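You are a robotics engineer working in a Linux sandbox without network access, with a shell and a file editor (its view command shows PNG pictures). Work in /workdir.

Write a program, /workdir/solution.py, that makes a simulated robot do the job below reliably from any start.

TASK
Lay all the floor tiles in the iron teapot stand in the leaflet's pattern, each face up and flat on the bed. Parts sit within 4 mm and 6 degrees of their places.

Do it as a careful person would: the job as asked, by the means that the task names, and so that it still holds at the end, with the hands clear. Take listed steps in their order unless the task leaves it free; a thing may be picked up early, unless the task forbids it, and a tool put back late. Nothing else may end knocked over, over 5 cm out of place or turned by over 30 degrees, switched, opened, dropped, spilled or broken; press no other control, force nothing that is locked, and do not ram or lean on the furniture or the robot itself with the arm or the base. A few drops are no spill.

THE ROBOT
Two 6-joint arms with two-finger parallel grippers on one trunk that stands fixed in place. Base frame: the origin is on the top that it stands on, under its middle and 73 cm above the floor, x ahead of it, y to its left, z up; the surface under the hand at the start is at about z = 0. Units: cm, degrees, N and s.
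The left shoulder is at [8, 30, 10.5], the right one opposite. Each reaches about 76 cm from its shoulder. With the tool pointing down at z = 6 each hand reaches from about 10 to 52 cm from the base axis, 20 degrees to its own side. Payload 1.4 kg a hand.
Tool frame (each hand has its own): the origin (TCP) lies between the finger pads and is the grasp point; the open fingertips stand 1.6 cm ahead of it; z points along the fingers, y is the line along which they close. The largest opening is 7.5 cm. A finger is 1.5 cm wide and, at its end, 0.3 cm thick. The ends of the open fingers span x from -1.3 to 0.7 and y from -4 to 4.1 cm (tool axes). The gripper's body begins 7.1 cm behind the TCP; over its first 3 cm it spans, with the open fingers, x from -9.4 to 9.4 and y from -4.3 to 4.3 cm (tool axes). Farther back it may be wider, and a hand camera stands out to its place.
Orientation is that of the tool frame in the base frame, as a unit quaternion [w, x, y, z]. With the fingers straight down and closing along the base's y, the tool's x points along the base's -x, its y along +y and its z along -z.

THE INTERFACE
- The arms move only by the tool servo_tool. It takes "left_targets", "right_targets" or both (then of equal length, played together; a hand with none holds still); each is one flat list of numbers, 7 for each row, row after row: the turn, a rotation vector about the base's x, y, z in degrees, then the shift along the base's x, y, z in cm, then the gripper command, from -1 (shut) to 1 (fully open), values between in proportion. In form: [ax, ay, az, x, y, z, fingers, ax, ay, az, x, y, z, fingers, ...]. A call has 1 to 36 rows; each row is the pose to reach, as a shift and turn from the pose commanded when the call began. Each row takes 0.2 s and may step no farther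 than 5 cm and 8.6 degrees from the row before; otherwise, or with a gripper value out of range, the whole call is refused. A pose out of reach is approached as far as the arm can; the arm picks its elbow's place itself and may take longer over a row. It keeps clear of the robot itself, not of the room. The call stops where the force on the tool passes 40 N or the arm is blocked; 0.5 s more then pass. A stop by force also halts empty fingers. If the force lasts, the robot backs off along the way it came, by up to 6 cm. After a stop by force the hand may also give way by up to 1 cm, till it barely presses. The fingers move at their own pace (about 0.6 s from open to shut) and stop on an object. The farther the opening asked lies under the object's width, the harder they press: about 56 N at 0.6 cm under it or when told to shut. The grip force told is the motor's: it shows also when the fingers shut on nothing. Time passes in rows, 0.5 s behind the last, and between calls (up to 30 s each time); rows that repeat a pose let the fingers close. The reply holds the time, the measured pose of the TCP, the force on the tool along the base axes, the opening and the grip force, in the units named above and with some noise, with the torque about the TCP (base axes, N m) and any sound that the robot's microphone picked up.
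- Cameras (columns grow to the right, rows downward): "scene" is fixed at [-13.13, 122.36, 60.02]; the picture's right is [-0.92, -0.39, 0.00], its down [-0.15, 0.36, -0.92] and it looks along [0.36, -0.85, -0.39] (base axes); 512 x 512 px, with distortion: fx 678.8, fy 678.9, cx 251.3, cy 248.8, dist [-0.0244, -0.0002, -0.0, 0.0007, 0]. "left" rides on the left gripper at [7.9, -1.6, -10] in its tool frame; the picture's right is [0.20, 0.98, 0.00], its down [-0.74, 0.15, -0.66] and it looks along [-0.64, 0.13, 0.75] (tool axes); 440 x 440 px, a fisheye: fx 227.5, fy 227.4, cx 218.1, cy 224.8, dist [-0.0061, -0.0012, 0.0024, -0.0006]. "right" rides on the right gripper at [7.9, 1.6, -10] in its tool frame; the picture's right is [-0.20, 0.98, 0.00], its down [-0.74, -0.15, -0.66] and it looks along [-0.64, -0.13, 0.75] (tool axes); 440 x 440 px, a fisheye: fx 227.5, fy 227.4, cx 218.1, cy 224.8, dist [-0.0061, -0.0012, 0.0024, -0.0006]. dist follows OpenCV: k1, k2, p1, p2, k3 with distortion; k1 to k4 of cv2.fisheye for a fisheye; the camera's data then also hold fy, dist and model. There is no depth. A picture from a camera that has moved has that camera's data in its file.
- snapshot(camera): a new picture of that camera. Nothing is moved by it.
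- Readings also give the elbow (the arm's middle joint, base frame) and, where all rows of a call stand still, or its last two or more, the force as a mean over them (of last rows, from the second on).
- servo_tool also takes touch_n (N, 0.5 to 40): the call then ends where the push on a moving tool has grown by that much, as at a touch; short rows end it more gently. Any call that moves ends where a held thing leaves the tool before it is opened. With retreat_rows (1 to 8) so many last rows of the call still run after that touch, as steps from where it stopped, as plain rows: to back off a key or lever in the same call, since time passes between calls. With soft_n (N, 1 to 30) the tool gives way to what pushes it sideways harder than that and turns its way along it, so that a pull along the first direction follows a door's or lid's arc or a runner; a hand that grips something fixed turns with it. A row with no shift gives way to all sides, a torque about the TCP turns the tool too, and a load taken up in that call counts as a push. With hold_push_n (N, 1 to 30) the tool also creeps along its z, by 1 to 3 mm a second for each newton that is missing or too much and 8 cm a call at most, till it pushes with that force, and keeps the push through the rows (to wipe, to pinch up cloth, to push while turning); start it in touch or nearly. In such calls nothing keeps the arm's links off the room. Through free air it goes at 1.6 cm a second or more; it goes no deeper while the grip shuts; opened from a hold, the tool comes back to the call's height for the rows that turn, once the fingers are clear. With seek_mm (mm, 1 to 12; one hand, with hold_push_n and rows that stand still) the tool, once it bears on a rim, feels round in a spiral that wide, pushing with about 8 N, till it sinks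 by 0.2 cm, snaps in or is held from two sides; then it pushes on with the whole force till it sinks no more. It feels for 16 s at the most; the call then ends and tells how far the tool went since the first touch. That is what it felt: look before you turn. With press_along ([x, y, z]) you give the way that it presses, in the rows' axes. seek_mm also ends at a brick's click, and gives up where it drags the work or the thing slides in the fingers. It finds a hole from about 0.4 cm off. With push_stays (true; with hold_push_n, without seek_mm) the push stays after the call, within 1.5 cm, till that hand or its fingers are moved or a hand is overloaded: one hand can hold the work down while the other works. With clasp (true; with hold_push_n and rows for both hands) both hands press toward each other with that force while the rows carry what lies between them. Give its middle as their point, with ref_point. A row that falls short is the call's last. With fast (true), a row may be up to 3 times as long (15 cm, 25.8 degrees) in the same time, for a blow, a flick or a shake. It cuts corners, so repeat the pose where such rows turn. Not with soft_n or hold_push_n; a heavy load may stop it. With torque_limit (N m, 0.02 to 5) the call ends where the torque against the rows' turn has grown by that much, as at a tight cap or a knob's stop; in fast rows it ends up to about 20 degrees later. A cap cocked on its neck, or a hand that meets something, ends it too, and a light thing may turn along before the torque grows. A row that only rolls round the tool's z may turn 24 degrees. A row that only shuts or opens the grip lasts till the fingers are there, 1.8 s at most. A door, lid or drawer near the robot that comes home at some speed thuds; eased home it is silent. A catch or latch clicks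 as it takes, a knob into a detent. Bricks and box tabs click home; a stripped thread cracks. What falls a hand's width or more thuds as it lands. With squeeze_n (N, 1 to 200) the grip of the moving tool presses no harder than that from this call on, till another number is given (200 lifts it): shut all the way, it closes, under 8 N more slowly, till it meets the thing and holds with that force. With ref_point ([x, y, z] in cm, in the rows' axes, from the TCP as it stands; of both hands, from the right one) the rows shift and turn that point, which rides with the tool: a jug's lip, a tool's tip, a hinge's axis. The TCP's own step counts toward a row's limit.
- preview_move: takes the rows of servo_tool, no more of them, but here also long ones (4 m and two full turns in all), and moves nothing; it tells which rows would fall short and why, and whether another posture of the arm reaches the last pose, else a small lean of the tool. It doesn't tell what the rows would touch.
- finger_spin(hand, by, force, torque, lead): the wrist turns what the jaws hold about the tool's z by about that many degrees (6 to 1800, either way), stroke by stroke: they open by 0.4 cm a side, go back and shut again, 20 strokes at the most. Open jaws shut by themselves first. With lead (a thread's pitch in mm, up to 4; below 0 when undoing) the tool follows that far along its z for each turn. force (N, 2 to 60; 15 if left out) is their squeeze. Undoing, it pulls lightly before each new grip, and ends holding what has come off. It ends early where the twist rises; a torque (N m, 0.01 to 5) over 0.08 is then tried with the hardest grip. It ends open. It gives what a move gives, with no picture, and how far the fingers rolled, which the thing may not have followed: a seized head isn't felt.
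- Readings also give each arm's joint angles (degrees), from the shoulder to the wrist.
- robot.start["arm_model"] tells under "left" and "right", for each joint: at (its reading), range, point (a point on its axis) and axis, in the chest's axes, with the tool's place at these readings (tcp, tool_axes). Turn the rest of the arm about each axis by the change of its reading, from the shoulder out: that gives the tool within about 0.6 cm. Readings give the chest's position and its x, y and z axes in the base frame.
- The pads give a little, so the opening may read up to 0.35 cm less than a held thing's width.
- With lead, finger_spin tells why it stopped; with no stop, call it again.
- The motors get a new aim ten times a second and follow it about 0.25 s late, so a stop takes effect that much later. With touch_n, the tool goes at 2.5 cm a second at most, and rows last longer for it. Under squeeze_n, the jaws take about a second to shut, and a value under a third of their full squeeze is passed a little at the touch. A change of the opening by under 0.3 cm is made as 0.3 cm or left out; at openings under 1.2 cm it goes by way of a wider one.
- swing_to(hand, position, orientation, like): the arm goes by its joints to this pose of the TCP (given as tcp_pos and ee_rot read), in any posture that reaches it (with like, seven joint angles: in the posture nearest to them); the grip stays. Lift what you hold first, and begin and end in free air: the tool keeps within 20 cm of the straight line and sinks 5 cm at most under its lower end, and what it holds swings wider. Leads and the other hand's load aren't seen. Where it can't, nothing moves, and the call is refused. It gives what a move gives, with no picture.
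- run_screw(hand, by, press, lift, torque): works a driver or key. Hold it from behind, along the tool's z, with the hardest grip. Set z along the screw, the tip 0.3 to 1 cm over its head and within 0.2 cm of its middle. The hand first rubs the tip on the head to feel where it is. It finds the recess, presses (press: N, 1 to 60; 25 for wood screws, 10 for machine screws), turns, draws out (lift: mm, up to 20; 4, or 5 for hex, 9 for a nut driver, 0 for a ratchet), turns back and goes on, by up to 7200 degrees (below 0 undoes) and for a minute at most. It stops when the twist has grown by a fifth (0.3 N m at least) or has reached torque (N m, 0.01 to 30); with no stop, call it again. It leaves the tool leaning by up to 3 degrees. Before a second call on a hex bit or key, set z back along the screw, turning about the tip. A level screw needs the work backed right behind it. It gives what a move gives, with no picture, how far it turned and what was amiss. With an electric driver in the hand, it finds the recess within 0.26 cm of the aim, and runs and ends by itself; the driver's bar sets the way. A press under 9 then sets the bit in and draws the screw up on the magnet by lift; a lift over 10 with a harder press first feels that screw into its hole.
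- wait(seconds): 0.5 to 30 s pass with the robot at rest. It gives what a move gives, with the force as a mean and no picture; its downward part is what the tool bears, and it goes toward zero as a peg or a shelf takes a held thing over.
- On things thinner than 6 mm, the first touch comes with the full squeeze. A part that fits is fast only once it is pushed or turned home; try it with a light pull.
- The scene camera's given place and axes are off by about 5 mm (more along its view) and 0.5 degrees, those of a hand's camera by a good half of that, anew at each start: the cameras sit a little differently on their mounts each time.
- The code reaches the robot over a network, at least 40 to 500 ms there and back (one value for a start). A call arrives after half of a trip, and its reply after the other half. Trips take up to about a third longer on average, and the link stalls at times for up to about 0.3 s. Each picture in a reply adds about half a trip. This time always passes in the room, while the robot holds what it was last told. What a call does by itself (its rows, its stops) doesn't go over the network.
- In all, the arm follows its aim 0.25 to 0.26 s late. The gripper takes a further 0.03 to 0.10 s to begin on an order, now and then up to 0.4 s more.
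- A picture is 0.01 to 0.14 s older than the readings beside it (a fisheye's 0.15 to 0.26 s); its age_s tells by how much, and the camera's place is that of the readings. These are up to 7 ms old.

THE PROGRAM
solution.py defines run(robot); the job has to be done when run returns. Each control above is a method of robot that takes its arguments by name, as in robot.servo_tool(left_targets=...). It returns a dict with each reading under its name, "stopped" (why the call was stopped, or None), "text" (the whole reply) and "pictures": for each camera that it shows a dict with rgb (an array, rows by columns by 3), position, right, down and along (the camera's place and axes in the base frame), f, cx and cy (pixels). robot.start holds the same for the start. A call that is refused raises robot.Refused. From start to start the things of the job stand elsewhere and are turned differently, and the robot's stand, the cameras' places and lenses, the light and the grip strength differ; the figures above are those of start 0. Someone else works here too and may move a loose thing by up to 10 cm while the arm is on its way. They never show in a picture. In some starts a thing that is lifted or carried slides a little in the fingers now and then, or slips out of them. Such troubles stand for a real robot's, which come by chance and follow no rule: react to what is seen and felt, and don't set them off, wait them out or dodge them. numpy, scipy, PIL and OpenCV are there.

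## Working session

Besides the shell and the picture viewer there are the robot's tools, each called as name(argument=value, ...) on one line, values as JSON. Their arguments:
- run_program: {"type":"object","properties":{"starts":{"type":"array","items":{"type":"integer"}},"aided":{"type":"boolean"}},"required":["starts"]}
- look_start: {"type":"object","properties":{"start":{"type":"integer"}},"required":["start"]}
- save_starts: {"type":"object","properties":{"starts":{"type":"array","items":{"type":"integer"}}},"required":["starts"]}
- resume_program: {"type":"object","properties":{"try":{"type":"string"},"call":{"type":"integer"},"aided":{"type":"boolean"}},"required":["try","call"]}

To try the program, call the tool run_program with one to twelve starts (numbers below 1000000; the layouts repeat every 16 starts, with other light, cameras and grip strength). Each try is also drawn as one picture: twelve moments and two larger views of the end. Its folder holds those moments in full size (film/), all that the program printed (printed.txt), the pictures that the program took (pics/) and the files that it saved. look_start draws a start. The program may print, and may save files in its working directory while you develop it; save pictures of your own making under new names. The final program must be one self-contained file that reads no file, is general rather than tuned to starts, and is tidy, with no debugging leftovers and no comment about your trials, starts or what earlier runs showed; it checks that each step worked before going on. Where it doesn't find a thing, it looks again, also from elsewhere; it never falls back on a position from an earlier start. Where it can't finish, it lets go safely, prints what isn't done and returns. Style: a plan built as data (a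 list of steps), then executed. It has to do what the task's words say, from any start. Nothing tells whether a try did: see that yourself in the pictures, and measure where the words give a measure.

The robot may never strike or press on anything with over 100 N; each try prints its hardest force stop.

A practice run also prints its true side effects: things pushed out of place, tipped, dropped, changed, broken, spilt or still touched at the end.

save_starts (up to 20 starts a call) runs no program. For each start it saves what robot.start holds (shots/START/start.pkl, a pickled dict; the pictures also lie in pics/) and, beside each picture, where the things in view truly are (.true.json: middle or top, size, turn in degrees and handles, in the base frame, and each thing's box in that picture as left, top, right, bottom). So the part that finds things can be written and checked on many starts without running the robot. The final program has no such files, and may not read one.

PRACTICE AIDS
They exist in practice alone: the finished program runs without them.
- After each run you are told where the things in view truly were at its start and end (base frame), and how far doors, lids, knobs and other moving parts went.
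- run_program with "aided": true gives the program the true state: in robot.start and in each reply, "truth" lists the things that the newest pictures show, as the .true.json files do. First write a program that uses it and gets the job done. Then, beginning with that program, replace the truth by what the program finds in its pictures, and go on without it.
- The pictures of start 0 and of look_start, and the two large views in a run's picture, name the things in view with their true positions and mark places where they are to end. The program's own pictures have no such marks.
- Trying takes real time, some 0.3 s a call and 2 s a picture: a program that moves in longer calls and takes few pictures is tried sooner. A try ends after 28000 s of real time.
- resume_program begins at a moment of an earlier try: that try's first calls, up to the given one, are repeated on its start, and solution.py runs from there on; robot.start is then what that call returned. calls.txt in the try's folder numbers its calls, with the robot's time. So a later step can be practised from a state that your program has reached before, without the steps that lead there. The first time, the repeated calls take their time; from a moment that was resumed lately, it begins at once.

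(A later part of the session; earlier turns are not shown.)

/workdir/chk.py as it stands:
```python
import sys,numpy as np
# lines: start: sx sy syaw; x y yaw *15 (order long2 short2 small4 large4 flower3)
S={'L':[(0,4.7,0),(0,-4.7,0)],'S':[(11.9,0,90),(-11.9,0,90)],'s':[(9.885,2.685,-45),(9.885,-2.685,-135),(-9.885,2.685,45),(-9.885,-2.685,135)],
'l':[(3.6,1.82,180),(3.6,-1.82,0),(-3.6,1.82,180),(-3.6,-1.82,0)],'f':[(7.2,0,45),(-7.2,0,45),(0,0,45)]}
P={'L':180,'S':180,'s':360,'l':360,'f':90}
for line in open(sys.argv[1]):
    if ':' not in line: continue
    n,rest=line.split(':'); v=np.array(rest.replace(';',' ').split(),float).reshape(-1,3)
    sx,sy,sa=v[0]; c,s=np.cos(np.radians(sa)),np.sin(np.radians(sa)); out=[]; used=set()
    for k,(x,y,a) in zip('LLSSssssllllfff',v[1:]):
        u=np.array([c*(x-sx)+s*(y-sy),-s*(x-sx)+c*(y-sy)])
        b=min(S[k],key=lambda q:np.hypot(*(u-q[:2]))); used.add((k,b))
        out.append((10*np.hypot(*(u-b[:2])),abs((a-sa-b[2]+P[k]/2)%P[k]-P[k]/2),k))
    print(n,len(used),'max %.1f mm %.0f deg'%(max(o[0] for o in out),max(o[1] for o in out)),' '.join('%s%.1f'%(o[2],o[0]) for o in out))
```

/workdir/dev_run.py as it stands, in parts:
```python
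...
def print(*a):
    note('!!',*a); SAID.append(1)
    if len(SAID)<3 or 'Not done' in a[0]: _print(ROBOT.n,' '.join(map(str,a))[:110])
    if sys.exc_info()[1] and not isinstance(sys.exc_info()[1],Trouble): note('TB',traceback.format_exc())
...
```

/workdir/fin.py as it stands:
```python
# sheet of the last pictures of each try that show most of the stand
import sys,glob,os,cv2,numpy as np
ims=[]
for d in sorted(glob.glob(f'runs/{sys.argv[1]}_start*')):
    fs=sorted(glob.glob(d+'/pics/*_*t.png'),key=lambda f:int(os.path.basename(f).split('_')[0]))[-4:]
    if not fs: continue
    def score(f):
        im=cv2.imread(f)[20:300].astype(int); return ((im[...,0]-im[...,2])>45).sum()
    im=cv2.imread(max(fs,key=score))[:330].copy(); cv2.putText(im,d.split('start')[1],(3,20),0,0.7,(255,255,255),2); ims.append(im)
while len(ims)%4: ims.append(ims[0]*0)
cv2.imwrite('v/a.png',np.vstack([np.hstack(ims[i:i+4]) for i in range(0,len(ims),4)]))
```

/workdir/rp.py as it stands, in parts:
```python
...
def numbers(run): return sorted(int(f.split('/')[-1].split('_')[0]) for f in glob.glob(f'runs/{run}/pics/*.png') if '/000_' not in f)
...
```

run_program(starts=[345,346,347,348,349,350,351,352,354,355,357,359])

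```text
start 345: the program ran to its end; ended at 6612 s after 2569 calls; force stops 0; side effects: none; picture: runs/051_start345/film.png
truly, at the start (base frame, cm): iron teapot stand middle [35.6, -23.7, 1.1], turned -80.0 degrees; long border tile middle [48.2, -38.0, 0.6], turned 90.0 degrees; long border tile middle [20.5, -25.4, 0.6], turned -86.0 degrees; short border tile middle [45.7, 15.7, 0.6], turned 161.0 degrees; short border tile middle [35.6, -51.8, 0.6], turned -89.0 degrees; small triangle tile middle [49.6, 4.4, 0.6], turned 91.0 degrees; small triangle tile middle [24.4, 0.7, 0.6], turned -13.0 degrees; small triangle tile middle [24.9, -67.0, 0.6], turned 142.0 degrees; large triangle tile middle [14.4, -4.2, 0.6], turned -127.0 degrees; large triangle tile middle [11.3, -14.7, 0.6], turned -150.0 degrees; large triangle tile middle [22.9, -52.6, 0.6], turned -166.0 degrees; large triangle tile middle [41.8, -57.3, 0.6], turned -90.0 degrees; flower tile middle [27.9, 14.4, 0.6], turned 20.0 degrees; flower tile middle [12.2, -41.7, 0.6], turned -157.0 degrees; flower tile middle [0.6, -17.1, 0.6], turned -33.0 degrees; tile leaflet middle [61.9, -20.9, 13.3], turned -92.0 degrees
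truly, at the end (base frame, cm): iron teapot stand middle [35.6, -23.7, 1.1], turned -80.0 degrees; long border tile middle [30.9, -24.6, 2.0], turned 100.0 degrees; long border tile middle [40.3, -22.9, 2.0], turned -80.0 degrees; short border tile middle [37.6, -35.5, 2.0], turned 9.0 degrees; short border tile middle [33.6, -11.8, 2.0], turned 10.0 degrees; small triangle tile middle [36.7, -13.3, 2.0], turned -35.0 degrees; small triangle tile middle [31.3, -14.3, 2.0], turned 54.0 degrees; small triangle tile middle [34.6, -33.9, 2.0], turned 144.0 degrees; small triangle tile middle [40.0, -33.1, 2.0], turned -126.0 degrees; large triangle tile middle [37.0, -19.8, 2.0], turned 100.0 degrees; large triangle tile middle [33.1, -20.4, 2.0], turned -81.0 degrees; large triangle tile middle [34.5, -27.6, 2.0], turned -81.0 degrees; large triangle tile middle [38.1, -27.1, 2.0], turned 99.0 degrees; flower tile middle [34.4, -16.7, 2.0], turned -35.0 degrees; flower tile middle [36.9, -30.9, 2.0], turned 144.0 degrees; flower tile middle [35.6, -23.6, 2.0], turned -127.0 degrees
lay the long border at (0, 4.7): the right arm stopped: stopped in row 5 (right hand): the held thing left the tool; the commanded pose is now the measured one
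lay the long border at (0, 4.7): a fallen tile can't be picked up
lay the long border at (0, 4.7): a fallen tile can't be picked up
lay the long border at (0, 4.7): a fallen tile can't be picked up
lay the long border at (0, 4.7): a fallen tile can't be picked up
lay the long border at (0, 4.7): a fallen tile can't be picked up
lay the long border at (0, 4.7): a fallen tile can't be picked up
lay the long border at (0, 4.7): no room for the fingers at a long border on its edge
lay the small triangle at (-9.885, -2.685): the left hand can't come down to a small triangle

start 346: the program ran to its end; ended at 2124 s after 849 calls; force stops 0; side effects: none; picture: runs/051_start346/film.png
truly, at the start (base frame, cm): iron teapot stand middle [31.5, -37.5, 1.1], turned -89.0 degrees; long border tile middle [45.7, -28.5, 0.6], turned 94.0 degrees; long border tile middle [20.2, -39.1, 0.6], turned -87.0 degrees; short border tile middle [12.1, 0.4, 0.6], turned -36.0 degrees; short border tile middle [9.1, -48.2, 0.6], turned 108.0 degrees; small triangle tile middle [15.0, -35.8, 0.6], turned -76.0 degrees; small triangle tile middle [47.2, -11.9, 0.6], turned 63.0 degrees; small triangle tile middle [30.7, -67.9, 0.6], turned 29.0 degrees; small triangle tile middle [29.7, -59.6, 0.6], turned 9.0 degrees; large triangle tile middle [29.1, -11.0, 0.6], turned 65.0 degrees; large triangle tile middle [27.0, 12.4, 0.6], turned -164.0 degrees; large triangle tile middle [52.3, -59.7, 0.6], turned -117.0 degrees; large triangle tile middle [18.6, -64.4, 0.6], turned 60.0 degrees; flower tile middle [8.7, -15.6, 0.6], turned -142.0 degrees; flower tile middle [40.8, -61.8, 0.6], turned 149.0 degrees; flower tile middle [35.4, 6.0, 0.6], turned -72.0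 degrees
truly, at the end (base frame, cm): iron teapot stand middle [31.5, -37.5, 1.1], turned -89.0 degrees; long border tile middle [36.3, -37.4, 2.0], turned -89.0 degrees; long border tile middle [26.7, -37.7, 2.0], turned -89.0 degrees; short border tile middle [31.6, -49.5, 2.0], turned 1.0 degrees; short border tile middle [31.2, -25.5, 2.0], turned -179.0 degrees; small triangle tile middle [29.0, -47.6, 2.0], turned 137.0 degrees; small triangle tile middle [34.5, -47.5, 2.0], turned -134.0 degrees; small triangle tile middle [34.0, -27.4, 2.0], turned -44.0 degrees; small triangle tile middle [28.6, -27.6, 2.0], turned 46.0 degrees; large triangle tile middle [29.5, -33.8, 2.0], turned -89.0 degrees; large triangle tile middle [33.5, -41.2, 2.0], turned 92.0 degrees; large triangle tile middle [29.6, -41.3, 2.0], turned -88.0 degrees; large triangle tile middle [33.3, -33.8, 2.0], turned 91.0 degrees; flower tile middle [31.3, -30.2, 2.0], turned 136.0 degrees; flower tile middle [31.6, -44.7, 2.0], turned -43.0 degrees; flower tile middle [31.4, -37.5, 2.0], turned -45.0 degrees

start 347: the program ran to its end; ended at 2146 s after 865 calls; force stops 0; side effects: none; picture: runs/051_start347/film.png
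truly, at the start (base frame, cm): iron teapot stand middle [33.3, -15.2, 1.1], turned -90.0 degrees; long border tile middle [45.7, -10.3, 0.6], turned -93.0 degrees; long border tile middle [12.2, 8.3, 0.6], turned -86.0 degrees; short border tile middle [49.7, 12.5, 0.6], turned 35.0 degrees; short border tile middle [45.9, -33.3, 0.6], turned -101.0 degrees; small triangle tile middle [17.1, 24.4, 0.6], turned 83.0 degrees; small triangle tile middle [38.4, 7.1, 0.6], turned 31.0 degrees; small triangle tile middle [31.5, -38.4, 0.6], turned -79.0 degrees; small triangle tile middle [10.3, -42.7, 0.6], turned -30.0 degrees; large triangle tile middle [47.9, 29.0, 0.6], turned -77.0 degrees; large triangle tile middle [36.3, 23.6, 0.6], turned 142.0 degrees; large triangle tile middle [41.2, -47.4, 0.6], turned 5.0 degrees; large triangle tile middle [22.7, -47.2, 0.6], turned 135.0 degrees; flower tile middle [22.9, 9.6, 0.6], turned -41.0 degrees; flower tile middle [31.1, 6.4, 0.6], turned -166.0 degrees; tile leaflet middle [61.8, -18.0, 13.3], turned -90.0 degrees
truly, at the end (base frame, cm): iron teapot stand middle [33.3, -15.2, 1.1], turned -90.0 degrees; long border tile middle [38.1, -15.2, 2.0], turned -90.0 degrees; long border tile middle [28.5, -15.2, 2.0], turned -90.0 degrees; short border tile middle [33.3, -27.2, 2.0], turned -180.0 degrees; short border tile middle [33.3, -3.2, 2.0], turned -180.0 degrees; small triangle tile middle [30.8, -25.3, 2.0], turned 135.0 degrees; small triangle tile middle [36.1, -25.2, 2.0], turned -135.0 degrees; small triangle tile middle [30.5, -5.3, 2.0], turned 46.0 degrees; small triangle tile middle [36.1, -5.2, 2.0], turned -45.0 degrees; large triangle tile middle [35.2, -18.9, 2.0], turned 90.0 degrees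; large triangle tile middle [31.3, -18.9, 2.0], turned -90.0 degrees; large triangle tile middle [35.2, -11.6, 2.0], turned 91.0 degrees; large triangle tile middle [31.4, -11.6, 2.0], turned -90.0 degrees; flower tile middle [33.3, -22.6, 2.0], turned -135.0 degrees; flower tile middle [33.2, -8.0, 2.0], turned -135.0 degrees; flower tile middle [33.4, -15.3, 2.0], turned -45.0 degrees

start 348: the program ran to its end; ended at 2261 s after 1036 calls; force stops 1, the hardest at 40 N; side effects: none; picture: runs/051_start348/film.png
truly, at the start (base frame, cm): iron teapot stand middle [33.4, -6.0, 1.1], turned -91.0 degrees; long border tile middle [44.3, -4.6, 0.6], turned -92.0 degrees; long border tile middle [21.5, -12.9, 0.6], turned -87.0 degrees; short border tile middle [31.9, 18.8, 0.6], turned -1.0 degrees; short border tile middle [40.5, -31.2, 0.6], turned -114.0 degrees; small triangle tile middle [23.0, 37.5, 0.6], turned 3.0 degrees; small triangle tile middle [16.0, -16.8, 0.6], turned -100.0 degrees; small triangle tile middle [8.4, -0.6, 0.6], turned 46.0 degrees; large triangle tile middle [51.5, 26.5, 0.6], turned 137.0 degrees; large triangle tile middle [36.1, -47.3, 0.6], turned -168.0 degrees; large triangle tile middle [32.2, -36.0, 0.6], turned 92.0 degrees; flower tile middle [51.7, 13.5, 0.6], turned 146.0 degrees; flower tile middle [20.9, -30.8, 0.6], turned 111.0 degrees; flower tile middle [36.3, 35.1, 0.6], turned 49.0 degrees; tile leaflet middle [58.1, -13.3, 13.3], turned -88.0 degrees
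truly, at the end (base frame, cm): iron teapot stand middle [33.4, -6.0, 1.1], turned -91.0 degrees; long border tile middle [38.2, -6.1, 2.0], turned -91.0 degrees; long border tile middle [28.6, -6.0, 2.0], turned -91.0 degrees; short border tile middle [33.5, 5.9, 2.0], turned -1.0 degrees; short border tile middle [33.2, -18.0, 2.0], turned 179.0 degrees; small triangle tile middle [36.0, -15.9, 2.0], turned -136.0 degrees; small triangle tile middle [30.8, 4.0, 2.0], turned 44.0 degrees; small triangle tile middle [36.4, 3.9, 2.0], turned -46.0 degrees; small triangle tile middle [30.5, -16.0, 2.0], turned 134.0 degrees; large triangle tile middle [35.4, -2.3, 2.0], turned 89.0 degrees; large triangle tile middle [35.2, -9.7, 2.0], turned 89.0 degrees; large triangle tile middle [31.4, -9.6, 2.0], turned -91.0 degrees; large triangle tile middle [31.6, -2.3, 2.0], turned -91.0 degrees; flower tile middle [33.4, -13.3, 2.0], turned -136.0 degrees; flower tile middle [33.5, 1.4, 2.0], turned -46.0 degrees; flower tile middle [33.4, -5.9, 2.0], turned -136.0 degrees
lay the long border at (0, -4.7): it doesn't go in
lay the short border at (11.9, 0): the left arm stopped: stopped in row 4 (left hand): the held thing left the tool; the commanded pose is now the measured one
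lay the large triangle at (-3.6, -1.82): the right arm stopped: stopped in row 5 (right hand): the held thing left the tool; the commanded pose is now the measured one
check the whole pattern: the right arm stopped: stopped in row 2 (right hand): the force on the tool passed its limit at 40 N (the readings are from after the stop); the commanded pose is now the measured one

start 349: the program ran to its end; ended at 2442 s after 959 calls; force stops 0; side effects: none; picture: runs/051_start349/film.png
truly, at the start (base frame, cm): iron teapot stand middle [40.3, -15.6, 1.1], turned -47.0 degrees; long border tile middle [55.5, -8.9, 0.6], turned -45.0 degrees; long border tile middle [31.0, -35.6, 0.6], turned 128.0 degrees; short border tile middle [24.4, 5.3, 0.6], turned 89.0 degrees; short border tile middle [35.9, -26.4, 0.6], turned -48.0 degrees; small triangle tile middle [20.8, 17.4, 0.6], turned 71.0 degrees; small triangle tile middle [37.4, 7.3, 0.6], turned 97.0 degrees; small triangle tile middle [60.1, -32.6, 0.6], turned -159.0 degrees; small triangle tile middle [63.4, -22.8, 0.6], turned 63.0 degrees; large triangle tile middle [6.6, -15.7, 0.6], turned -103.0 degrees; large triangle tile middle [10.8, 3.2, 0.6], turned 137.0 degrees; large triangle tile middle [41.0, -49.6, 0.6], turned 60.0 degrees; large triangle tile middle [57.3, -46.3, 0.6], turned -42.0 degrees; flower tile middle [20.5, -4.5, 0.6], turned -43.0 degrees; flower tile middle [66.6, -38.7, 0.6], turned -43.0 degrees; flower tile middle [24.0, -18.0, 0.6], turned 21.0 degrees
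truly, at the end (base frame, cm): iron teapot stand middle [40.3, -15.6, 1.1], turned -47.0 degrees; long border tile middle [43.9, -12.4, 2.0], turned 133.0 degrees; long border tile middle [36.8, -18.9, 2.0], turned 133.0 degrees; short border tile middle [48.5, -24.4, 2.0], turned 43.0 degrees; short border tile middle [32.0, -6.9, 2.0], turned 43.0 degrees; small triangle tile middle [31.5, -10.2, 2.0], turned 88.0 degrees; small triangle tile middle [35.4, -6.6, 2.0], turned -2.0 degrees; small triangle tile middle [45.1, -24.8, 2.0], turned 177.0 degrees; small triangle tile middle [49.2, -21.0, 2.0], turned -92.0 degrees; large triangle tile middle [36.3, -14.2, 2.0], turned -47.0 degrees; large triangle tile middle [39.1, -11.6, 2.0], turned 133.0 degrees; large triangle tile middle [44.3, -16.9, 2.0], turned 133.0 degrees; large triangle tile middle [41.4, -19.6, 2.0], turned -47.0 degrees; flower tile middle [35.4, -10.3, 2.0], turned -92.0 degrees; flower tile middle [45.2, -20.8, 2.0], turned 88.0 degrees; flower tile middle [40.3, -15.5, 2.0], turned -1.0 degrees
fetch the far tiles: no room for the fingers at a small triangle
fetch the far tiles: a small triangle isn't to be seen where it lay

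start 350: the program ran to its end; ended at 3010 s after 1254 calls; force stops 0; side effects: none; picture: runs/051_start350/film.png
truly, at the start (base frame, cm): iron teapot stand middle [39.5, 16.5, 1.1], turned -135.0 degrees; long border tile middle [43.3, 3.7, 0.6], turned -137.0 degrees; long border tile middle [35.3, 33.1, 0.6], turned -154.0 degrees; short border tile middle [75.0, 21.3, 0.6], turned -56.0 degrees; short border tile middle [23.8, -2.7, 0.6], turned -143.0 degrees; small triangle tile middle [46.7, 43.8, 0.6], turned 38.0 degrees; small triangle tile middle [62.5, 40.2, 0.6], turned 55.0 degrees; small triangle tile middle [26.4, -22.3, 0.6], turned 52.0 degrees; small triangle tile middle [35.6, -12.2, 0.6], turned -44.0 degrees; large triangle tile middle [53.0, 49.9, 0.6], turned 134.0 degrees; large triangle tile middle [51.9, 34.0, 0.6], turned -19.0 degrees; large triangle tile middle [29.4, -7.7, 0.6], turned -126.0 degrees; large triangle tile middle [15.6, 5.5, 0.6], turned 155.0 degrees; flower tile middle [72.7, 40.4, 0.6], turned -175.0 degrees; flower tile middle [17.4, 20.8, 0.6], turned 131.0 degrees; flower tile middle [38.0, 55.4, 0.6], turned 120.0 degrees
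truly, at the end (base frame, cm): iron teapot stand middle [39.5, 16.5, 1.1], turned -135.0 degrees; long border tile middle [42.9, 13.1, 2.0], turned -135.0 degrees; long border tile middle [36.2, 20.0, 2.0], turned -135.0 degrees; short border tile middle [48.0, 25.0, 2.0], turned -45.0 degrees; short border tile middle [31.0, 8.1, 2.0], turned 135.0 degrees; small triangle tile middle [48.6, 21.6, 2.0], turned -91.0 degrees; small triangle tile middle [44.6, 25.5, 2.0], turned 1.0 degrees; small triangle tile middle [30.5, 11.4, 2.0], turned 90.0 degrees; small triangle tile middle [34.4, 7.6, 2.0], turned 179.0 degrees; large triangle tile middle [35.5, 15.3, 2.0], turned -136.0 degrees; large triangle tile middle [38.1, 12.6, 2.0], turned 44.0 degrees; large triangle tile middle [43.6, 17.9, 2.0], turned 44.0 degrees; large triangle tile middle [40.6, 20.4, 2.0], turned -136.0 degrees; flower tile middle [44.6, 21.7, 2.0], turned -90.0 degrees; flower tile middle [34.3, 11.3, 2.0], turned -90.0 degrees; flower tile middle [39.6, 16.5, 2.0], turned 0.0 degrees
lay the red flower at (-7.2, 0): no room for the fingers at a red flower
lay the red flower at (-7.2, 0): no room for the fingers at a red flower
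lay the large triangle at (3.6, -1.82): the left arm stopped: stopped in row 7 (left hand): the held thing left the tool; the commanded pose is now the measured one
lay the large triangle at (-3.6, 1.82): it doesn't go in

start 351: the program ran to its end; ended at 2365 s after 1000 calls; force stops 0; side effects: none; picture: runs/051_start351/film.png
truly, at the start (base frame, cm): iron teapot stand middle [32.5, 5.0, 1.1], turned -90.0 degrees; long border tile middle [44.8, 10.3, 0.6], turned -82.0 degrees; long border tile middle [11.0, 0.7, 0.6], turned -112.0 degrees; short border tile middle [37.0, 32.3, 0.6], turned 105.0 degrees; short border tile middle [28.0, -15.2, 0.6], turned -11.0 degrees; small triangle tile middle [25.2, 26.2, 0.6], turned -126.0 degrees; small triangle tile middle [20.8, -4.4, 0.6], turned -132.0 degrees; large triangle tile middle [55.0, 25.4, 0.6], turned -147.0 degrees; large triangle tile middle [13.0, 45.9, 0.6], turned -92.0 degrees; large triangle tile middle [40.7, -25.5, 0.6], turned -37.0 degrees; large triangle tile middle [13.7, -18.3, 0.6], turned 34.0 degrees; flower tile middle [43.8, 47.7, 0.6], turned -8.0 degrees; flower tile middle [25.3, -22.9, 0.6], turned -138.0 degrees; flower tile middle [55.1, 35.6, 0.6], turned 125.0 degrees; tile leaflet middle [63.8, -3.5, 13.3], turned -89.0 degrees
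truly, at the end (base frame, cm): iron teapot stand middle [32.5, 5.0, 1.1], turned -90.0 degrees; long border tile middle [37.3, 5.0, 2.0], turned -90.0 degrees; long border tile middle [27.7, 5.0, 2.0], turned -90.0 degrees; short border tile middle [32.5, 17.0, 2.0], turned 0.0 degrees; short border tile middle [32.5, -7.0, 2.0], turned 0.0 degrees; small triangle tile middle [29.8, 15.1, 2.0], turned 45.0 degrees; small triangle tile middle [35.2, -5.0, 2.0], turned -136.0 degrees; small triangle tile middle [29.6, -5.1, 2.0], turned 135.0 degrees; small triangle tile middle [35.4, 14.9, 2.0], turned -45.0 degrees; large triangle tile middle [30.6, 8.6, 2.0], turned -90.0 degrees; large triangle tile middle [34.4, 8.6, 2.0], turned 90.0 degrees; large triangle tile middle [30.6, 1.4, 2.0], turned -91.0 degrees; large triangle tile middle [34.5, 1.3, 2.0], turned 90.0 degrees; flower tile middle [32.5, 12.4, 2.0], turned 135.0 degrees; flower tile middle [32.3, -2.3, 2.0], turned -46.0 degrees; flower tile middle [32.5, 5.0, 2.0], turned -135.0 degrees
lay the long border at (0, -4.7): it doesn't go in
lay the small triangle at (-9.885, 2.685): a small triangle has slipped in the fingers
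lay the large triangle at (3.6, 1.82): a large triangle doesn't lie as it was last seen

start 352: the program ran to its end; ended at 2397 s after 1006 calls; force stops 0; side effects: none; picture: runs/051_start352/film.png
truly, at the start (base frame, cm): iron teapot stand middle [32.5, 5.0, 1.1], turned -90.0 degrees; long border tile middle [47.0, 3.3, 0.6], turned -95.0 degrees; long border tile middle [22.8, 4.3, 0.6], turned 91.0 degrees; short border tile middle [42.1, 31.9, 0.6], turned 90.0 degrees; small triangle tile middle [34.4, 34.1, 0.6], turned -115.0 degrees; small triangle tile middle [37.7, 45.8, 0.6], turned -105.0 degrees; small triangle tile middle [46.8, -23.1, 0.6], turned -51.0 degrees; small triangle tile middle [30.0, -33.7, 0.6], turned 24.0 degrees; large triangle tile middle [48.4, 37.7, 0.6], turned 133.0 degrees; large triangle tile middle [20.6, 42.1, 0.6], turned 152.0 degrees; large triangle tile middle [45.4, -14.9, 0.6], turned 143.0 degrees; large triangle tile middle [33.2, -23.1, 0.6], turned 99.0 degrees; flower tile middle [13.1, 8.7, 0.6], turned -108.0 degrees; flower tile middle [14.0, -6.2, 0.6], turned -127.0 degrees; flower tile middle [46.4, 49.3, 0.6], turned -11.0 degrees; tile leaflet middle [62.0, 6.7, 13.3], turned -91.0 degrees
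truly, at the end (base frame, cm): iron teapot stand middle [32.5, 5.0, 1.1], turned -90.0 degrees; long border tile middle [37.2, 5.0, 2.0], turned 90.0 degrees; long border tile middle [27.7, 5.0, 2.0], turned 90.0 degrees; short border tile middle [32.5, 17.0, 2.0], turned 0.0 degrees; short border tile middle [32.5, -7.0, 2.0], turned 180.0 degrees; small triangle tile middle [29.8, 15.0, 2.0], turned 45.0 degrees; small triangle tile middle [35.2, 15.0, 2.0], turned -46.0 degrees; small triangle tile middle [35.1, -5.0, 2.0], turned -136.0 degrees; small triangle tile middle [29.8, -5.1, 2.0], turned 135.0 degrees; large triangle tile middle [34.4, 1.3, 2.0], turned 90.0 degrees; large triangle tile middle [34.4, 8.6, 2.0], turned 90.0 degrees; large triangle tile middle [30.5, 1.4, 2.0], turned -90.0 degrees; large triangle tile middle [30.5, 8.8, 2.0], turned -90.0 degrees; flower tile middle [32.5, 12.3, 2.0], turned -135.0 degrees; flower tile middle [32.6, -2.3, 2.0], turned -46.0 degrees; flower tile middle [32.5, 5.0, 2.0], turned 136.0 degrees
lay the long border at (0, -4.7): it doesn't go in
lay the short border at (-11.9, 0): a short border has slipped in the fingers
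lay the large triangle at (3.6, 1.82): a large triangle doesn't lie as it was last seen
lay the large triangle at (3.6, 1.82): a large triangle has slipped in the fingers

start 354: the program ran to its end; ended at 4606 s after 2023 calls; force stops 1, the hardest at 40 N; side effects: none; picture: runs/051_start354/film.png
truly, at the start (base frame, cm): iron teapot stand middle [42.0, 17.2, 1.1], turned -134.0 degrees; long border tile middle [55.2, 15.5, 0.6], turned -135.0 degrees; long border tile middle [32.0, 22.4, 0.6], turned 44.0 degrees; short border tile middle [44.2, 40.3, 0.6], turned -42.0 degrees; short border tile middle [28.7, -21.6, 0.6], turned -156.0 degrees; small triangle tile middle [59.3, 37.5, 0.6], turned 122.0 degrees; small triangle tile middle [79.0, 23.8, 0.6], turned 122.0 degrees; small triangle tile middle [18.0, -21.3, 0.6], turned 29.0 degrees; small triangle tile middle [17.2, 1.6, 0.6], turned -150.0 degrees; large triangle tile middle [49.4, 60.0, 0.6], turned 17.0 degrees; large triangle tile middle [34.0, 47.0, 0.6], turned 15.0 degrees; large triangle tile middle [18.3, 25.6, 0.6], turned 147.0 degrees; large triangle tile middle [0.1, 15.1, 0.6], turned 72.0 degrees; flower tile middle [77.4, 42.2, 0.6], turned 115.0 degrees; flower tile middle [22.6, -5.1, 0.6], turned -62.0 degrees; flower tile middle [70.2, 35.7, 0.6], turned 119.0 degrees
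truly, at the end (base frame, cm): iron teapot stand middle [44.8, 18.5, 1.1], turned -133.0 degrees; long border tile middle [41.3, 21.8, 2.0], turned 47.0 degrees; long border tile middle [48.2, 15.2, 2.0], turned 47.0 degrees; short border tile middle [52.9, 27.3, 2.0], turned -43.0 degrees; short border tile middle [36.6, 9.7, 2.0], turned 137.0 degrees; small triangle tile middle [36.0, 13.2, 2.0], turned 92.0 degrees; small triangle tile middle [53.7, 23.9, 2.0], turned -88.0 degrees; small triangle tile middle [39.9, 9.4, 2.0], turned -180.0 degrees; small triangle tile middle [49.5, 27.6, 2.0], turned 4.0 degrees; large triangle tile middle [45.9, 22.6, 2.0], turned -132.0 degrees; large triangle tile middle [48.7, 19.8, 2.0], turned 47.0 degrees; large triangle tile middle [40.8, 17.2, 2.0], turned -133.0 degrees; large triangle tile middle [43.5, 14.7, 2.0], turned 47.0 degrees; flower tile middle [49.6, 23.8, 2.0], turned -178.0 degrees; flower tile middle [39.8, 13.2, 2.0], turned -178.0 degrees; flower tile middle [44.8, 18.5, 2.0], turned 2.0 degrees
lay the long border at (0, 4.7): the left arm stopped: stopped in row 4 (left hand): the held thing left the tool; the commanded pose is now the measured one
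lay the long border at (0, -4.7): no grip brings a long border into its place
lay the long border at (0, -4.7): no grip brings a long border into its place
lay the long border at (0, -4.7): no grip brings a long border into its place
lay the long border at (0, -4.7): no grip brings a long border into its place
lay the large triangle at (-3.6, 1.82): no room for the fingers at a large triangle
lay the large triangle at (-3.6, 1.82): the left arm stopped: stopped in row 7 (left hand): the held thing left the tool; the commanded pose is now the measured one
check the whole pattern: the left arm stopped: stopped in row 1 (left hand): the force on the tool passed its limit at 40 N (the readings are from after the stop); the commanded pose is now the measured one

start 355: the program ran to its end; ended at 2778 s after 1217 calls; force stops 0; side effects: none; picture: runs/051_start355/film.png
truly, at the start (base frame, cm): iron teapot stand middle [40.0, -14.8, 1.1], turned -39.0 degrees; long border tile middle [53.2, -10.4, 0.6], turned -45.0 degrees; long border tile middle [34.6, -39.3, 0.6], turned -163.0 degrees; short border tile middle [16.0, -18.0, 0.6], turned 153.0 degrees; short border tile middle [59.7, -42.5, 0.6], turned -153.0 degrees; small triangle tile middle [8.0, 5.4, 0.6], turned 70.0 degrees; small triangle tile middle [15.2, 2.6, 0.6], turned -27.0 degrees; small triangle tile middle [67.3, -35.1, 0.6], turned 128.0 degrees; small triangle tile middle [68.8, -46.5, 0.6], turned -110.0 degrees; large triangle tile middle [29.5, 6.5, 0.6], turned -132.0 degrees; large triangle tile middle [30.5, -26.0, 0.6], turned -88.0 degrees; large triangle tile middle [75.8, -22.0, 0.6], turned -39.0 degrees; large triangle tile middle [64.0, -28.0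, 0.6], turned 12.0 degrees; flower tile middle [36.6, 17.2, 0.6], turned -44.0 degrees; flower tile middle [42.9, -49.6, 0.6], turned -128.0 degrees; flower tile middle [15.5, 15.7, 0.6], turned 22.0 degrees
truly, at the end (base frame, cm): iron teapot stand middle [40.0, -14.8, 1.1], turned -39.0 degrees; long border tile middle [43.1, -11.2, 2.0], turned 141.0 degrees; long border tile middle [37.0, -18.6, 2.0], turned 141.0 degrees; short border tile middle [49.3, -22.4, 2.0], turned -129.0 degrees; short border tile middle [30.7, -7.3, 2.0], turned -129.0 degrees; small triangle tile middle [49.5, -19.0, 2.0], turned -84.0 degrees; small triangle tile middle [30.5, -10.7, 2.0], turned 96.0 degrees; small triangle tile middle [45.9, -23.2, 2.0], turned -176.0 degrees; small triangle tile middle [34.0, -6.3, 2.0], turned 6.0 degrees; large triangle tile middle [38.5, -11.0, 2.0], turned 141.0 degrees; large triangle tile middle [35.8, -13.9, 2.0], turned -39.0 degrees; large triangle tile middle [41.5, -18.6, 2.0], turned -39.0 degrees; large triangle tile middle [44.0, -15.7, 2.0], turned 140.0 degrees; flower tile middle [45.7, -19.4, 2.0], turned 96.0 degrees; flower tile middle [34.2, -10.3, 2.0], turned -174.0 degrees; flower tile middle [39.9, -14.8, 2.0], turned 6.0 degrees
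fetch the far tiles: a short border isn't to be seen where it lay
lay the large triangle at (3.6, -1.82): it doesn't go in

start 357: the program ran to its end; ended at 2079 s after 886 calls; force stops 0; side effects: none; picture: runs/051_start357/film.png
truly, at the start (base frame, cm): iron teapot stand middle [28.9, -34.5, 1.1], turned -88.0 degrees; long border tile middle [42.6, -39.0, 0.6], turned -70.0 degrees; long border tile middle [18.2, -25.3, 0.6], turned -92.0 degrees; short border tile middle [10.9, -4.2, 0.6], turned 69.0 degrees; short border tile middle [45.5, -72.2, 0.6], turned 91.0 degrees; small triangle tile middle [9.2, -15.5, 0.6], turned -132.0 degrees; small triangle tile middle [23.0, -1.6, 0.6], turned 97.0 degrees; small triangle tile middle [23.1, -57.6, 0.6], turned 104.0 degrees; small triangle tile middle [55.5, -65.3, 0.6], turned 104.0 degrees; large triangle tile middle [35.9, -10.9, 0.6], turned 129.0 degrees; large triangle tile middle [43.8, 0.1, 0.6], turned 7.0 degrees; large triangle tile middle [44.7, -54.3, 0.6], turned 14.0 degrees; large triangle tile middle [22.1, -69.8, 0.6], turned -107.0 degrees; flower tile middle [50.1, -6.8, 0.6], turned 92.0 degrees; flower tile middle [10.2, -45.8, 0.6], turned -79.0 degrees; flower tile middle [30.5, 3.4, 0.6], turned -60.0 degrees
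truly, at the end (base frame, cm): iron teapot stand middle [28.9, -34.5, 1.1], turned -88.0 degrees; long border tile middle [24.1, -34.6, 2.0], turned 92.0 degrees; long border tile middle [33.7, -34.2, 2.0], turned -88.0 degrees; short border tile middle [28.4, -22.5, 2.0], turned 2.0 degrees; short border tile middle [29.3, -46.5, 2.0], turned -178.0 degrees; small triangle tile middle [31.3, -24.3, 2.0], turned -43.0 degrees; small triangle tile middle [25.7, -24.6, 2.0], turned 47.0 degrees; small triangle tile middle [26.6, -44.6, 2.0], turned 138.0 degrees; small triangle tile middle [32.1, -44.4, 2.0], turned -133.0 degrees; large triangle tile middle [26.8, -30.8, 2.0], turned -88.0 degrees; large triangle tile middle [30.9, -38.0, 2.0], turned 93.0 degrees; large triangle tile middle [27.1, -38.1, 2.0], turned -87.0 degrees; large triangle tile middle [30.6, -30.8, 2.0], turned 92.0 degrees; flower tile middle [29.1, -41.6, 2.0], turned 48.0 degrees; flower tile middle [28.6, -27.2, 2.0], turned -132.0 degrees; flower tile middle [28.9, -34.5, 2.0], turned -133.0 degrees
fetch the far tiles: the right hand can't come down to a short border
lay the long border at (0, 4.7): a long border isn't to be seen where it lay

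start 359: the program ran to its end; ended at 2022 s after 896 calls; force stops 0; side effects: none; picture: runs/051_start359/film.png
truly, at the start (base frame, cm): iron teapot stand middle [39.9, -22.7, 1.1], turned -45.0 degrees; long border tile middle [45.3, -13.7, 0.6], turned -41.0 degrees; long border tile middle [37.1, -35.7, 0.6], turned -53.0 degrees; short border tile middle [10.4, -9.8, 0.6], turned 53.0 degrees; short border tile middle [60.4, -43.1, 0.6], turned -80.0 degrees; small triangle tile middle [30.1, -0.4, 0.6], turned 14.0 degrees; small triangle tile middle [19.0, -14.3, 0.6], turned 106.0 degrees; small triangle tile middle [55.0, -56.2, 0.6], turned 56.0 degrees; small triangle tile middle [35.3, -50.9, 0.6], turned 94.0 degrees; large triangle tile middle [32.2, 12.5, 0.6], turned 150.0 degrees; large triangle tile middle [23.1, -35.3, 0.6], turned -76.0 degrees; large triangle tile middle [48.2, -49.4, 0.6], turned 0.0 degrees; large triangle tile middle [45.8, -63.1, 0.6], turned 39.0 degrees; flower tile middle [23.9, -8.7, 0.6], turned -152.0 degrees; flower tile middle [69.8, -35.5, 0.6], turned -157.0 degrees; flower tile middle [12.0, 3.0, 0.6], turned 154.0 degrees
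truly, at the end (base frame, cm): iron teapot stand middle [39.9, -22.7, 1.1], turned -45.0 degrees; long border tile middle [43.3, -19.3, 2.0], turned -45.0 degrees; long border tile middle [36.5, -26.1, 2.0], turned -45.0 degrees; short border tile middle [31.4, -14.2, 2.0], turned 45.0 degrees; short border tile middle [48.3, -31.2, 2.0], turned -135.0 degrees; small triangle tile middle [34.8, -13.5, 2.0], turned 0.0 degrees; small triangle tile middle [31.0, -17.5, 2.0], turned 90.0 degrees; small triangle tile middle [49.1, -27.8, 2.0], turned -90.0 degrees; small triangle tile middle [45.0, -31.8, 2.0], turned -180.0 degrees; large triangle tile middle [43.8, -23.8, 2.0], turned 135.0 degrees; large triangle tile middle [36.0, -21.4, 2.0], turned -45.0 degrees; large triangle tile middle [41.1, -26.6, 2.0], turned -45.0 degrees; large triangle tile middle [38.8, -18.7, 2.0], turned 135.0 degrees; flower tile middle [34.8, -17.6, 2.0], turned -180.0 degrees; flower tile middle [45.0, -27.8, 2.0], turned 90.0 degrees; flower tile middle [39.9, -22.6, 2.0], turned 0.0 degrees
```

```bash
cd /workdir && cat > e051.txt <<'E'
345: 35.6 -23.7 -80; 30.9 -24.6 100; 40.3 -22.9 -80; 37.6 -35.5 9; 33.6 -11.8 10; 36.7 -13.3 -35; 31.3 -14.3 54; 34.6 -33.9 144; 40.0 -33.1 -126; 37.0 -19.8 100; 33.1 -20.4 -81; 34.5 -27.6 -81; 38.1 -27.1 99; 34.4 -16.7 -35; 36.9 -30.9 144; 35.6 -23.6 -127
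346: 31.5 -37.5 -89; 36.3 -37.4 -89; 26.7 -37.7 -89; 31.6 -49.5 1; 31.2 -25.5 -179; 29.0 -47.6 137; 34.5 -47.5 -134; 34.0 -27.4 -44; 28.6 -27.6 46; 29.5 -33.8 -89; 33.5 -41.2 92; 29.6 -41.3 -88; 33.3 -33.8 91; 31.3 -30.2 136; 31.6 -44.7 -43; 31.4 -37.5 -45
347: 33.3 -15.2 -90; 38.1 -15.2 -90; 28.5 -15.2 -90; 33.3 -27.2 -180; 33.3 -3.2 -180; 30.8 -25.3 135; 36.1 -25.2 -135; 30.5 -5.3 46; 36.1 -5.2 -45; 35.2 -18.9 90; 31.3 -18.9 -90; 35.2 -11.6 91; 31.4 -11.6 -90; 33.3 -22.6 -135; 33.2 -8.0 -135; 33.4 -15.3 -45
348: 33.4 -6.0 -91; 38.2 -6.1 -91; 28.6 -6.0 -91; 33.5 5.9 -1; 33.2 -18.0 179; 36.0 -15.9 -136; 30.8 4.0 44; 36.4 3.9 -46; 30.5 -16.0 134; 35.4 -2.3 89; 35.2 -9.7 89; 31.4 -9.6 -91; 31.6 -2.3 -91; 33.4 -13.3 -136; 33.5 1.4 -46; 33.4 -5.9 -136
349: 40.3 -15.6 -47; 43.9 -12.4 133; 36.8 -18.9 133; 48.5 -24.4 43; 32.0 -6.9 43; 31.5 -10.2 88; 35.4 -6.6 -2; 45.1 -24.8 177; 49.2 -21.0 -92; 36.3 -14.2 -47; 39.1 -11.6 133; 44.3 -16.9 133; 41.4 -19.6 -47; 35.4 -10.3 -92; 45.2 -20.8 88; 40.3 -15.5 -1
350: 39.5 16.5 -135; 42.9 13.1 -135; 36.2 20.0 -135; 48.0 25.0 -45; 31.0 8.1 135; 48.6 21.6 -91; 44.6 25.5 1; 30.5 11.4 90; 34.4 7.6 179; 35.5 15.3 -136; 38.1 12.6 44; 43.6 17.9 44; 40.6 20.4 -136; 44.6 21.7 -90; 34.3 11.3 -90; 39.6 16.5 0
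351: 32.5 5.0 -90; 37.3 5.0 -90; 27.7 5.0 -90; 32.5 17.0 0; 32.5 -7.0 0; 29.8 15.1 45; 35.2 -5.0 -136; 29.6 -5.1 135; 35.4 14.9 -45; 30.6 8.6 -90; 34.4 8.6 90; 30.6 1.4 -91; 34.5 1.3 90; 32.5 12.4 135; 32.3 -2.3 -46; 32.5 5.0 -135
352: 32.5 5.0 -90; 37.2 5.0 90; 27.7 5.0 90; 32.5 17.0 0; 32.5 -7.0 180; 29.8 15.0 45; 35.2 15.0 -46; 35.1 -5.0 -136; 29.8 -5.1 135; 34.4 1.3 90; 34.4 8.6 90; 30.5 1.4 -90; 30.5 8.8 -90; 32.5 12.3 -135; 32.6 -2.3 -46; 32.5 5.0 136
354: 44.8 18.5 -133; 41.3 21.8 47; 48.2 15.2 47; 52.9 27.3 -43; 36.6 9.7 137; 36.0 13.2 92; 53.7 23.9 -88; 39.9 9.4 -180; 49.5 27.6 4; 45.9 22.6 -132; 48.7 19.8 47; 40.8 17.2 -133; 43.5 14.7 47; 49.6 23.8 -178; 39.8 13.2 -178; 44.8 18.5 2
355: 40.0 -14.8 -39; 43.1 -11.2 141; 37.0 -18.6 141; 49.3 -22.4 -129; 30.7 -7.3 -129; 49.5 -19.0 -84; 30.5 -10.7 96; 45.9 -23.2 -176; 34.0 -6.3 6; 38.5 -11.0 141; 35.8 -13.9 -39; 41.5 -18.6 -39; 44.0 -15.7 140; 45.7 -19.4 96; 34.2 -10.3 -174; 39.9 -14.8 6
357: 28.9 -34.5 -88; 24.1 -34.6 92; 33.7 -34.2 -88; 28.4 -22.5 2; 29.3 -46.5 -178; 31.3 -24.3 -43; 25.7 -24.6 47; 26.6 -44.6 138; 32.1 -44.4 -133; 26.8 -30.8 -88; 30.9 -38.0 93; 27.1 -38.1 -87; 30.6 -30.8 92; 29.1 -41.6 48; 28.6 -27.2 -132; 28.9 -34.5 -133
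359: 39.9 -22.7 -45; 43.3 -19.3 -45; 36.5 -26.1 -45; 31.4 -14.2 45; 48.3 -31.2 -135; 34.8 -13.5 0; 31.0 -17.5 90; 49.1 -27.8 -90; 45.0 -31.8 -180; 43.8 -23.8 135; 36.0 -21.4 -45; 41.1 -26.6 -45; 38.8 -18.7 135; 34.8 -17.6 -180; 45.0 -27.8 90; 39.9 -22.6 0
E
python3 chk.py e051.txt; python3 fin.py 051
```

```text
345 15 max 2.6 mm 2 deg L1.1 L0.7 S1.0 S1.9 s2.6 s1.4 s0.7 s1.4 l2.4 l1.1 l0.8 l1.9 f1.0 f1.2 f1.0
346 15 max 2.2 mm 1 deg L1.0 L1.6 S1.5 S1.4 s1.7 s2.2 s1.7 s0.8 l1.8 l1.8 l2.2 l0.8 f1.3 f0.3 f1.0
347 15 max 2.8 mm 1 deg L1.0 L1.0 S1.0 S1.0 s2.8 s1.6 s1.2 s1.6 l1.3 l2.1 l0.8 l0.8 f2.0 f1.0 f1.4
348 15 max 2.0 mm 0 deg L1.0 L1.3 S1.1 S1.0 s0.9 s1.1 s1.6 s1.7 l1.8 l0.8 l1.2 l0.8 f1.6 f2.0 f1.0
349 15 max 2.3 mm 1 deg L1.6 L1.1 S1.3 S1.8 s0.9 s1.4 s1.4 s1.9 l2.1 l1.5 l2.3 l1.3 f0.4 f0.7 f1.0
350 15 max 3.0 mm 1 deg L1.1 L1.8 S1.2 S0.9 s2.1 s1.1 s1.1 s0.1 l1.8 l1.6 l3.0 l1.7 f1.1 f1.5 f1.0
351 15 max 3.0 mm 1 deg L1.0 L1.0 S1.0 S1.0 s2.2 s1.2 s3.0 s2.2 l0.8 l0.8 l0.8 l2.1 f2.0 f2.2 f0.0
352 15 max 2.7 mm 1 deg L0.0 L1.0 S1.0 S1.0 s1.2 s1.2 s1.4 s2.2 l1.3 l0.8 l1.8 l2.7 f1.0 f1.4 f0.0
354 15 max 2.3 mm 2 deg L1.1 L1.0 S1.0 S1.3 s1.4 s1.9 s1.3 s0.9 l2.3 l1.5 l2.3 l1.9 f1.2 f1.0 f0.0
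355 15 max 2.6 mm 2 deg L1.5 L1.5 S1.2 S0.5 s1.4 s1.3 s1.3 s1.9 l1.9 l2.6 l1.9 l0.8 f1.3 f2.1 f1.0
357 15 max 2.4 mm 1 deg L1.2 L1.7 S1.4 S1.1 s2.4 s2.1 s1.3 s2.1 l2.3 l0.7 l1.2 l0.4 f1.1 f1.2 f0.0
359 15 max 3.1 mm 0 deg L1.1 L1.1 S1.2 S0.9 s3.1 s1.1 s3.1 s2.1 l1.7 l0.8 l0.9 l2.3 f0.1 f0.1 f1.0
```

View /workdir/v/a.png

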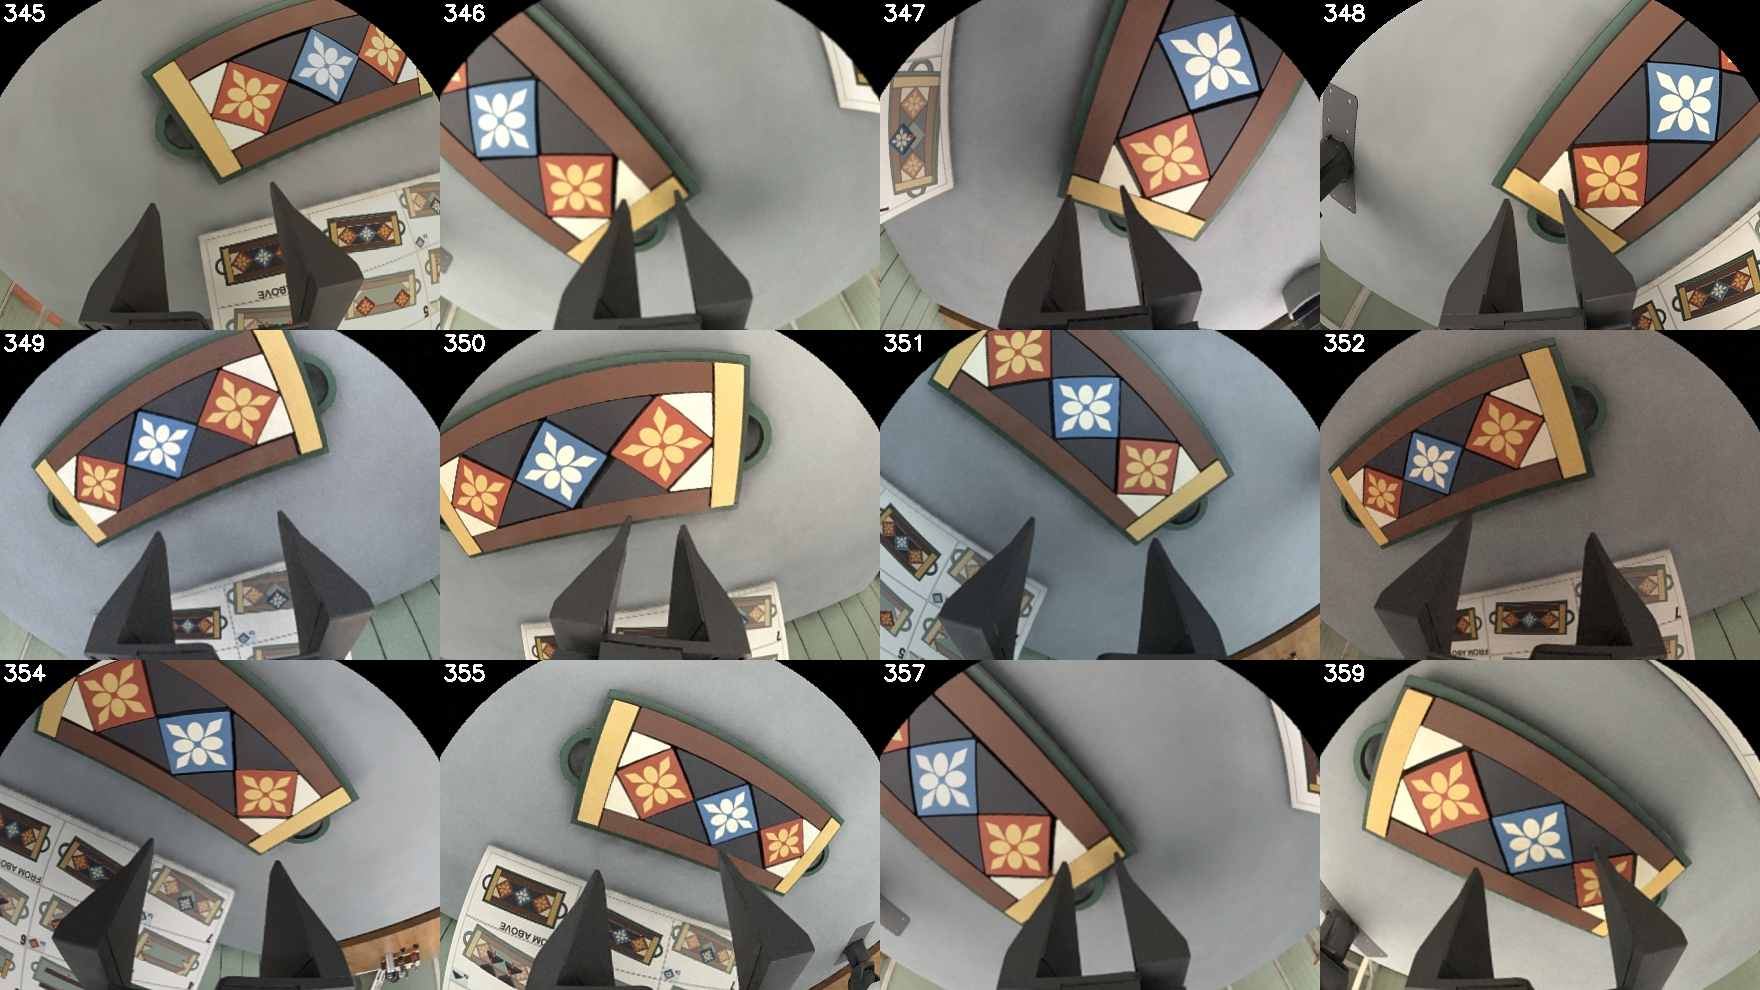

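```bash
cd /workdir && cat src_050/*.py | cmp - solution.py && echo same && python3 tidy.py; grep -n "open(\|pickle\|truth\|imwrite\|time\.sleep" solution.py; ls runs/051_start354 | head; for s in 348 354; do grep -n -i "force\|stop" runs/051_start$s/calls.txt | head -5; done; python3 - <<'E'
from rp import *
for s in (348,354):
    N=numbers(f'051_start{s}'); print(s,len(N),N[-22:])
print(numbers('051_start354')[20:260])
E
```

```text
same
never read ['_', '__init__', '__post_init__', '__str__', 'run']
undefined []
long [] 115
blank3 [] trail 0
calls.txt
film
film.png
pics
printed.txt
solution.py
348 184 [972, 981, 986, 993, 997, 1002, 1007, 1012, 1019, 1024, 1029, 1032, 1036, 1046, 1050, 1061, 1064, 1069, 1073, 1089, 1094, 1099]
354 338 [1998, 2001, 2004, 2007, 2010, 2016, 2021, 2027, 2031, 2036, 2042, 2047, 2050, 2053, 2057, 2069, 2074, 2077, 2081, 2095, 2098, 2101]
[66, 70, 73, 77, 80, 91, 97, 108, 112, 122, 128, 139, 145, 157, 162, 172, 177, 189, 195, 206, 210, 222, 226, 236, 242, 253, 259, 270, 275, 288, 293, 305, 310, 323, 328, 338, 345, 355, 358, 366, 375, 378, 382, 385, 388, 391, 396, 404, 409, 416, 419, 423, 429, 434, 440, 450, 454, 462, 473, 481, 491, 495, 502, 512, 517, 522, 533, 539, 550, 557, 567, 571, 579, 589, 595, 603, 614, 618, 624, 635, 640, 645, 655, 663, 673, 680, 685, 696, 700, 707, 718, 726, 736, 742, 754, 760, 763, 766, 769, 772, 775, 778, 786, 796, 800, 806, 816, 824, 834, 838, 845, 855, 864, 874, 878, 888, 895, 905, 911, 916, 926, 930, 933, 936, 939, 943, 946, 949, 955, 966, 971, 976, 987, 991, 998, 1008, 1016, 1026, 1031, 1038, 1048, 1054, 1059, 1069, 1077, 1089, 1095, 1100, 1111, 1115, 1118, 1121, 1124, 1127, 1130, 1137, 1147, 1154, 1164, 1168, 1171, 1178, 1183, 1190, 1195, 1203, 1208, 1212, 1237, 1240, 1248, 1253, 1260, 1264, 1267, 1272, 1275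, 1280, 1286, 1293, 1298, 1306, 1314, 1318, 1326, 1330, 1335, 1341, 1367, 1383, 1392, 1397, 1401, 1406, 1411, 1418, 1428, 1434, 1440, 1445, 1448, 1451, 1455, 1458, 1463, 1468, 1486, 1492, 1498, 1503, 1509, 1513, 1519, 1524, 1536, 1544, 1549, 1560, 1565, 1572, 1577, 1581, 1586, 1590, 1599, 1604, 1607, 1614, 1619, 1624, 1628, 1633, 1639, 1643, 1648, 1651, 1658, 1663, 1669, 1672]
```

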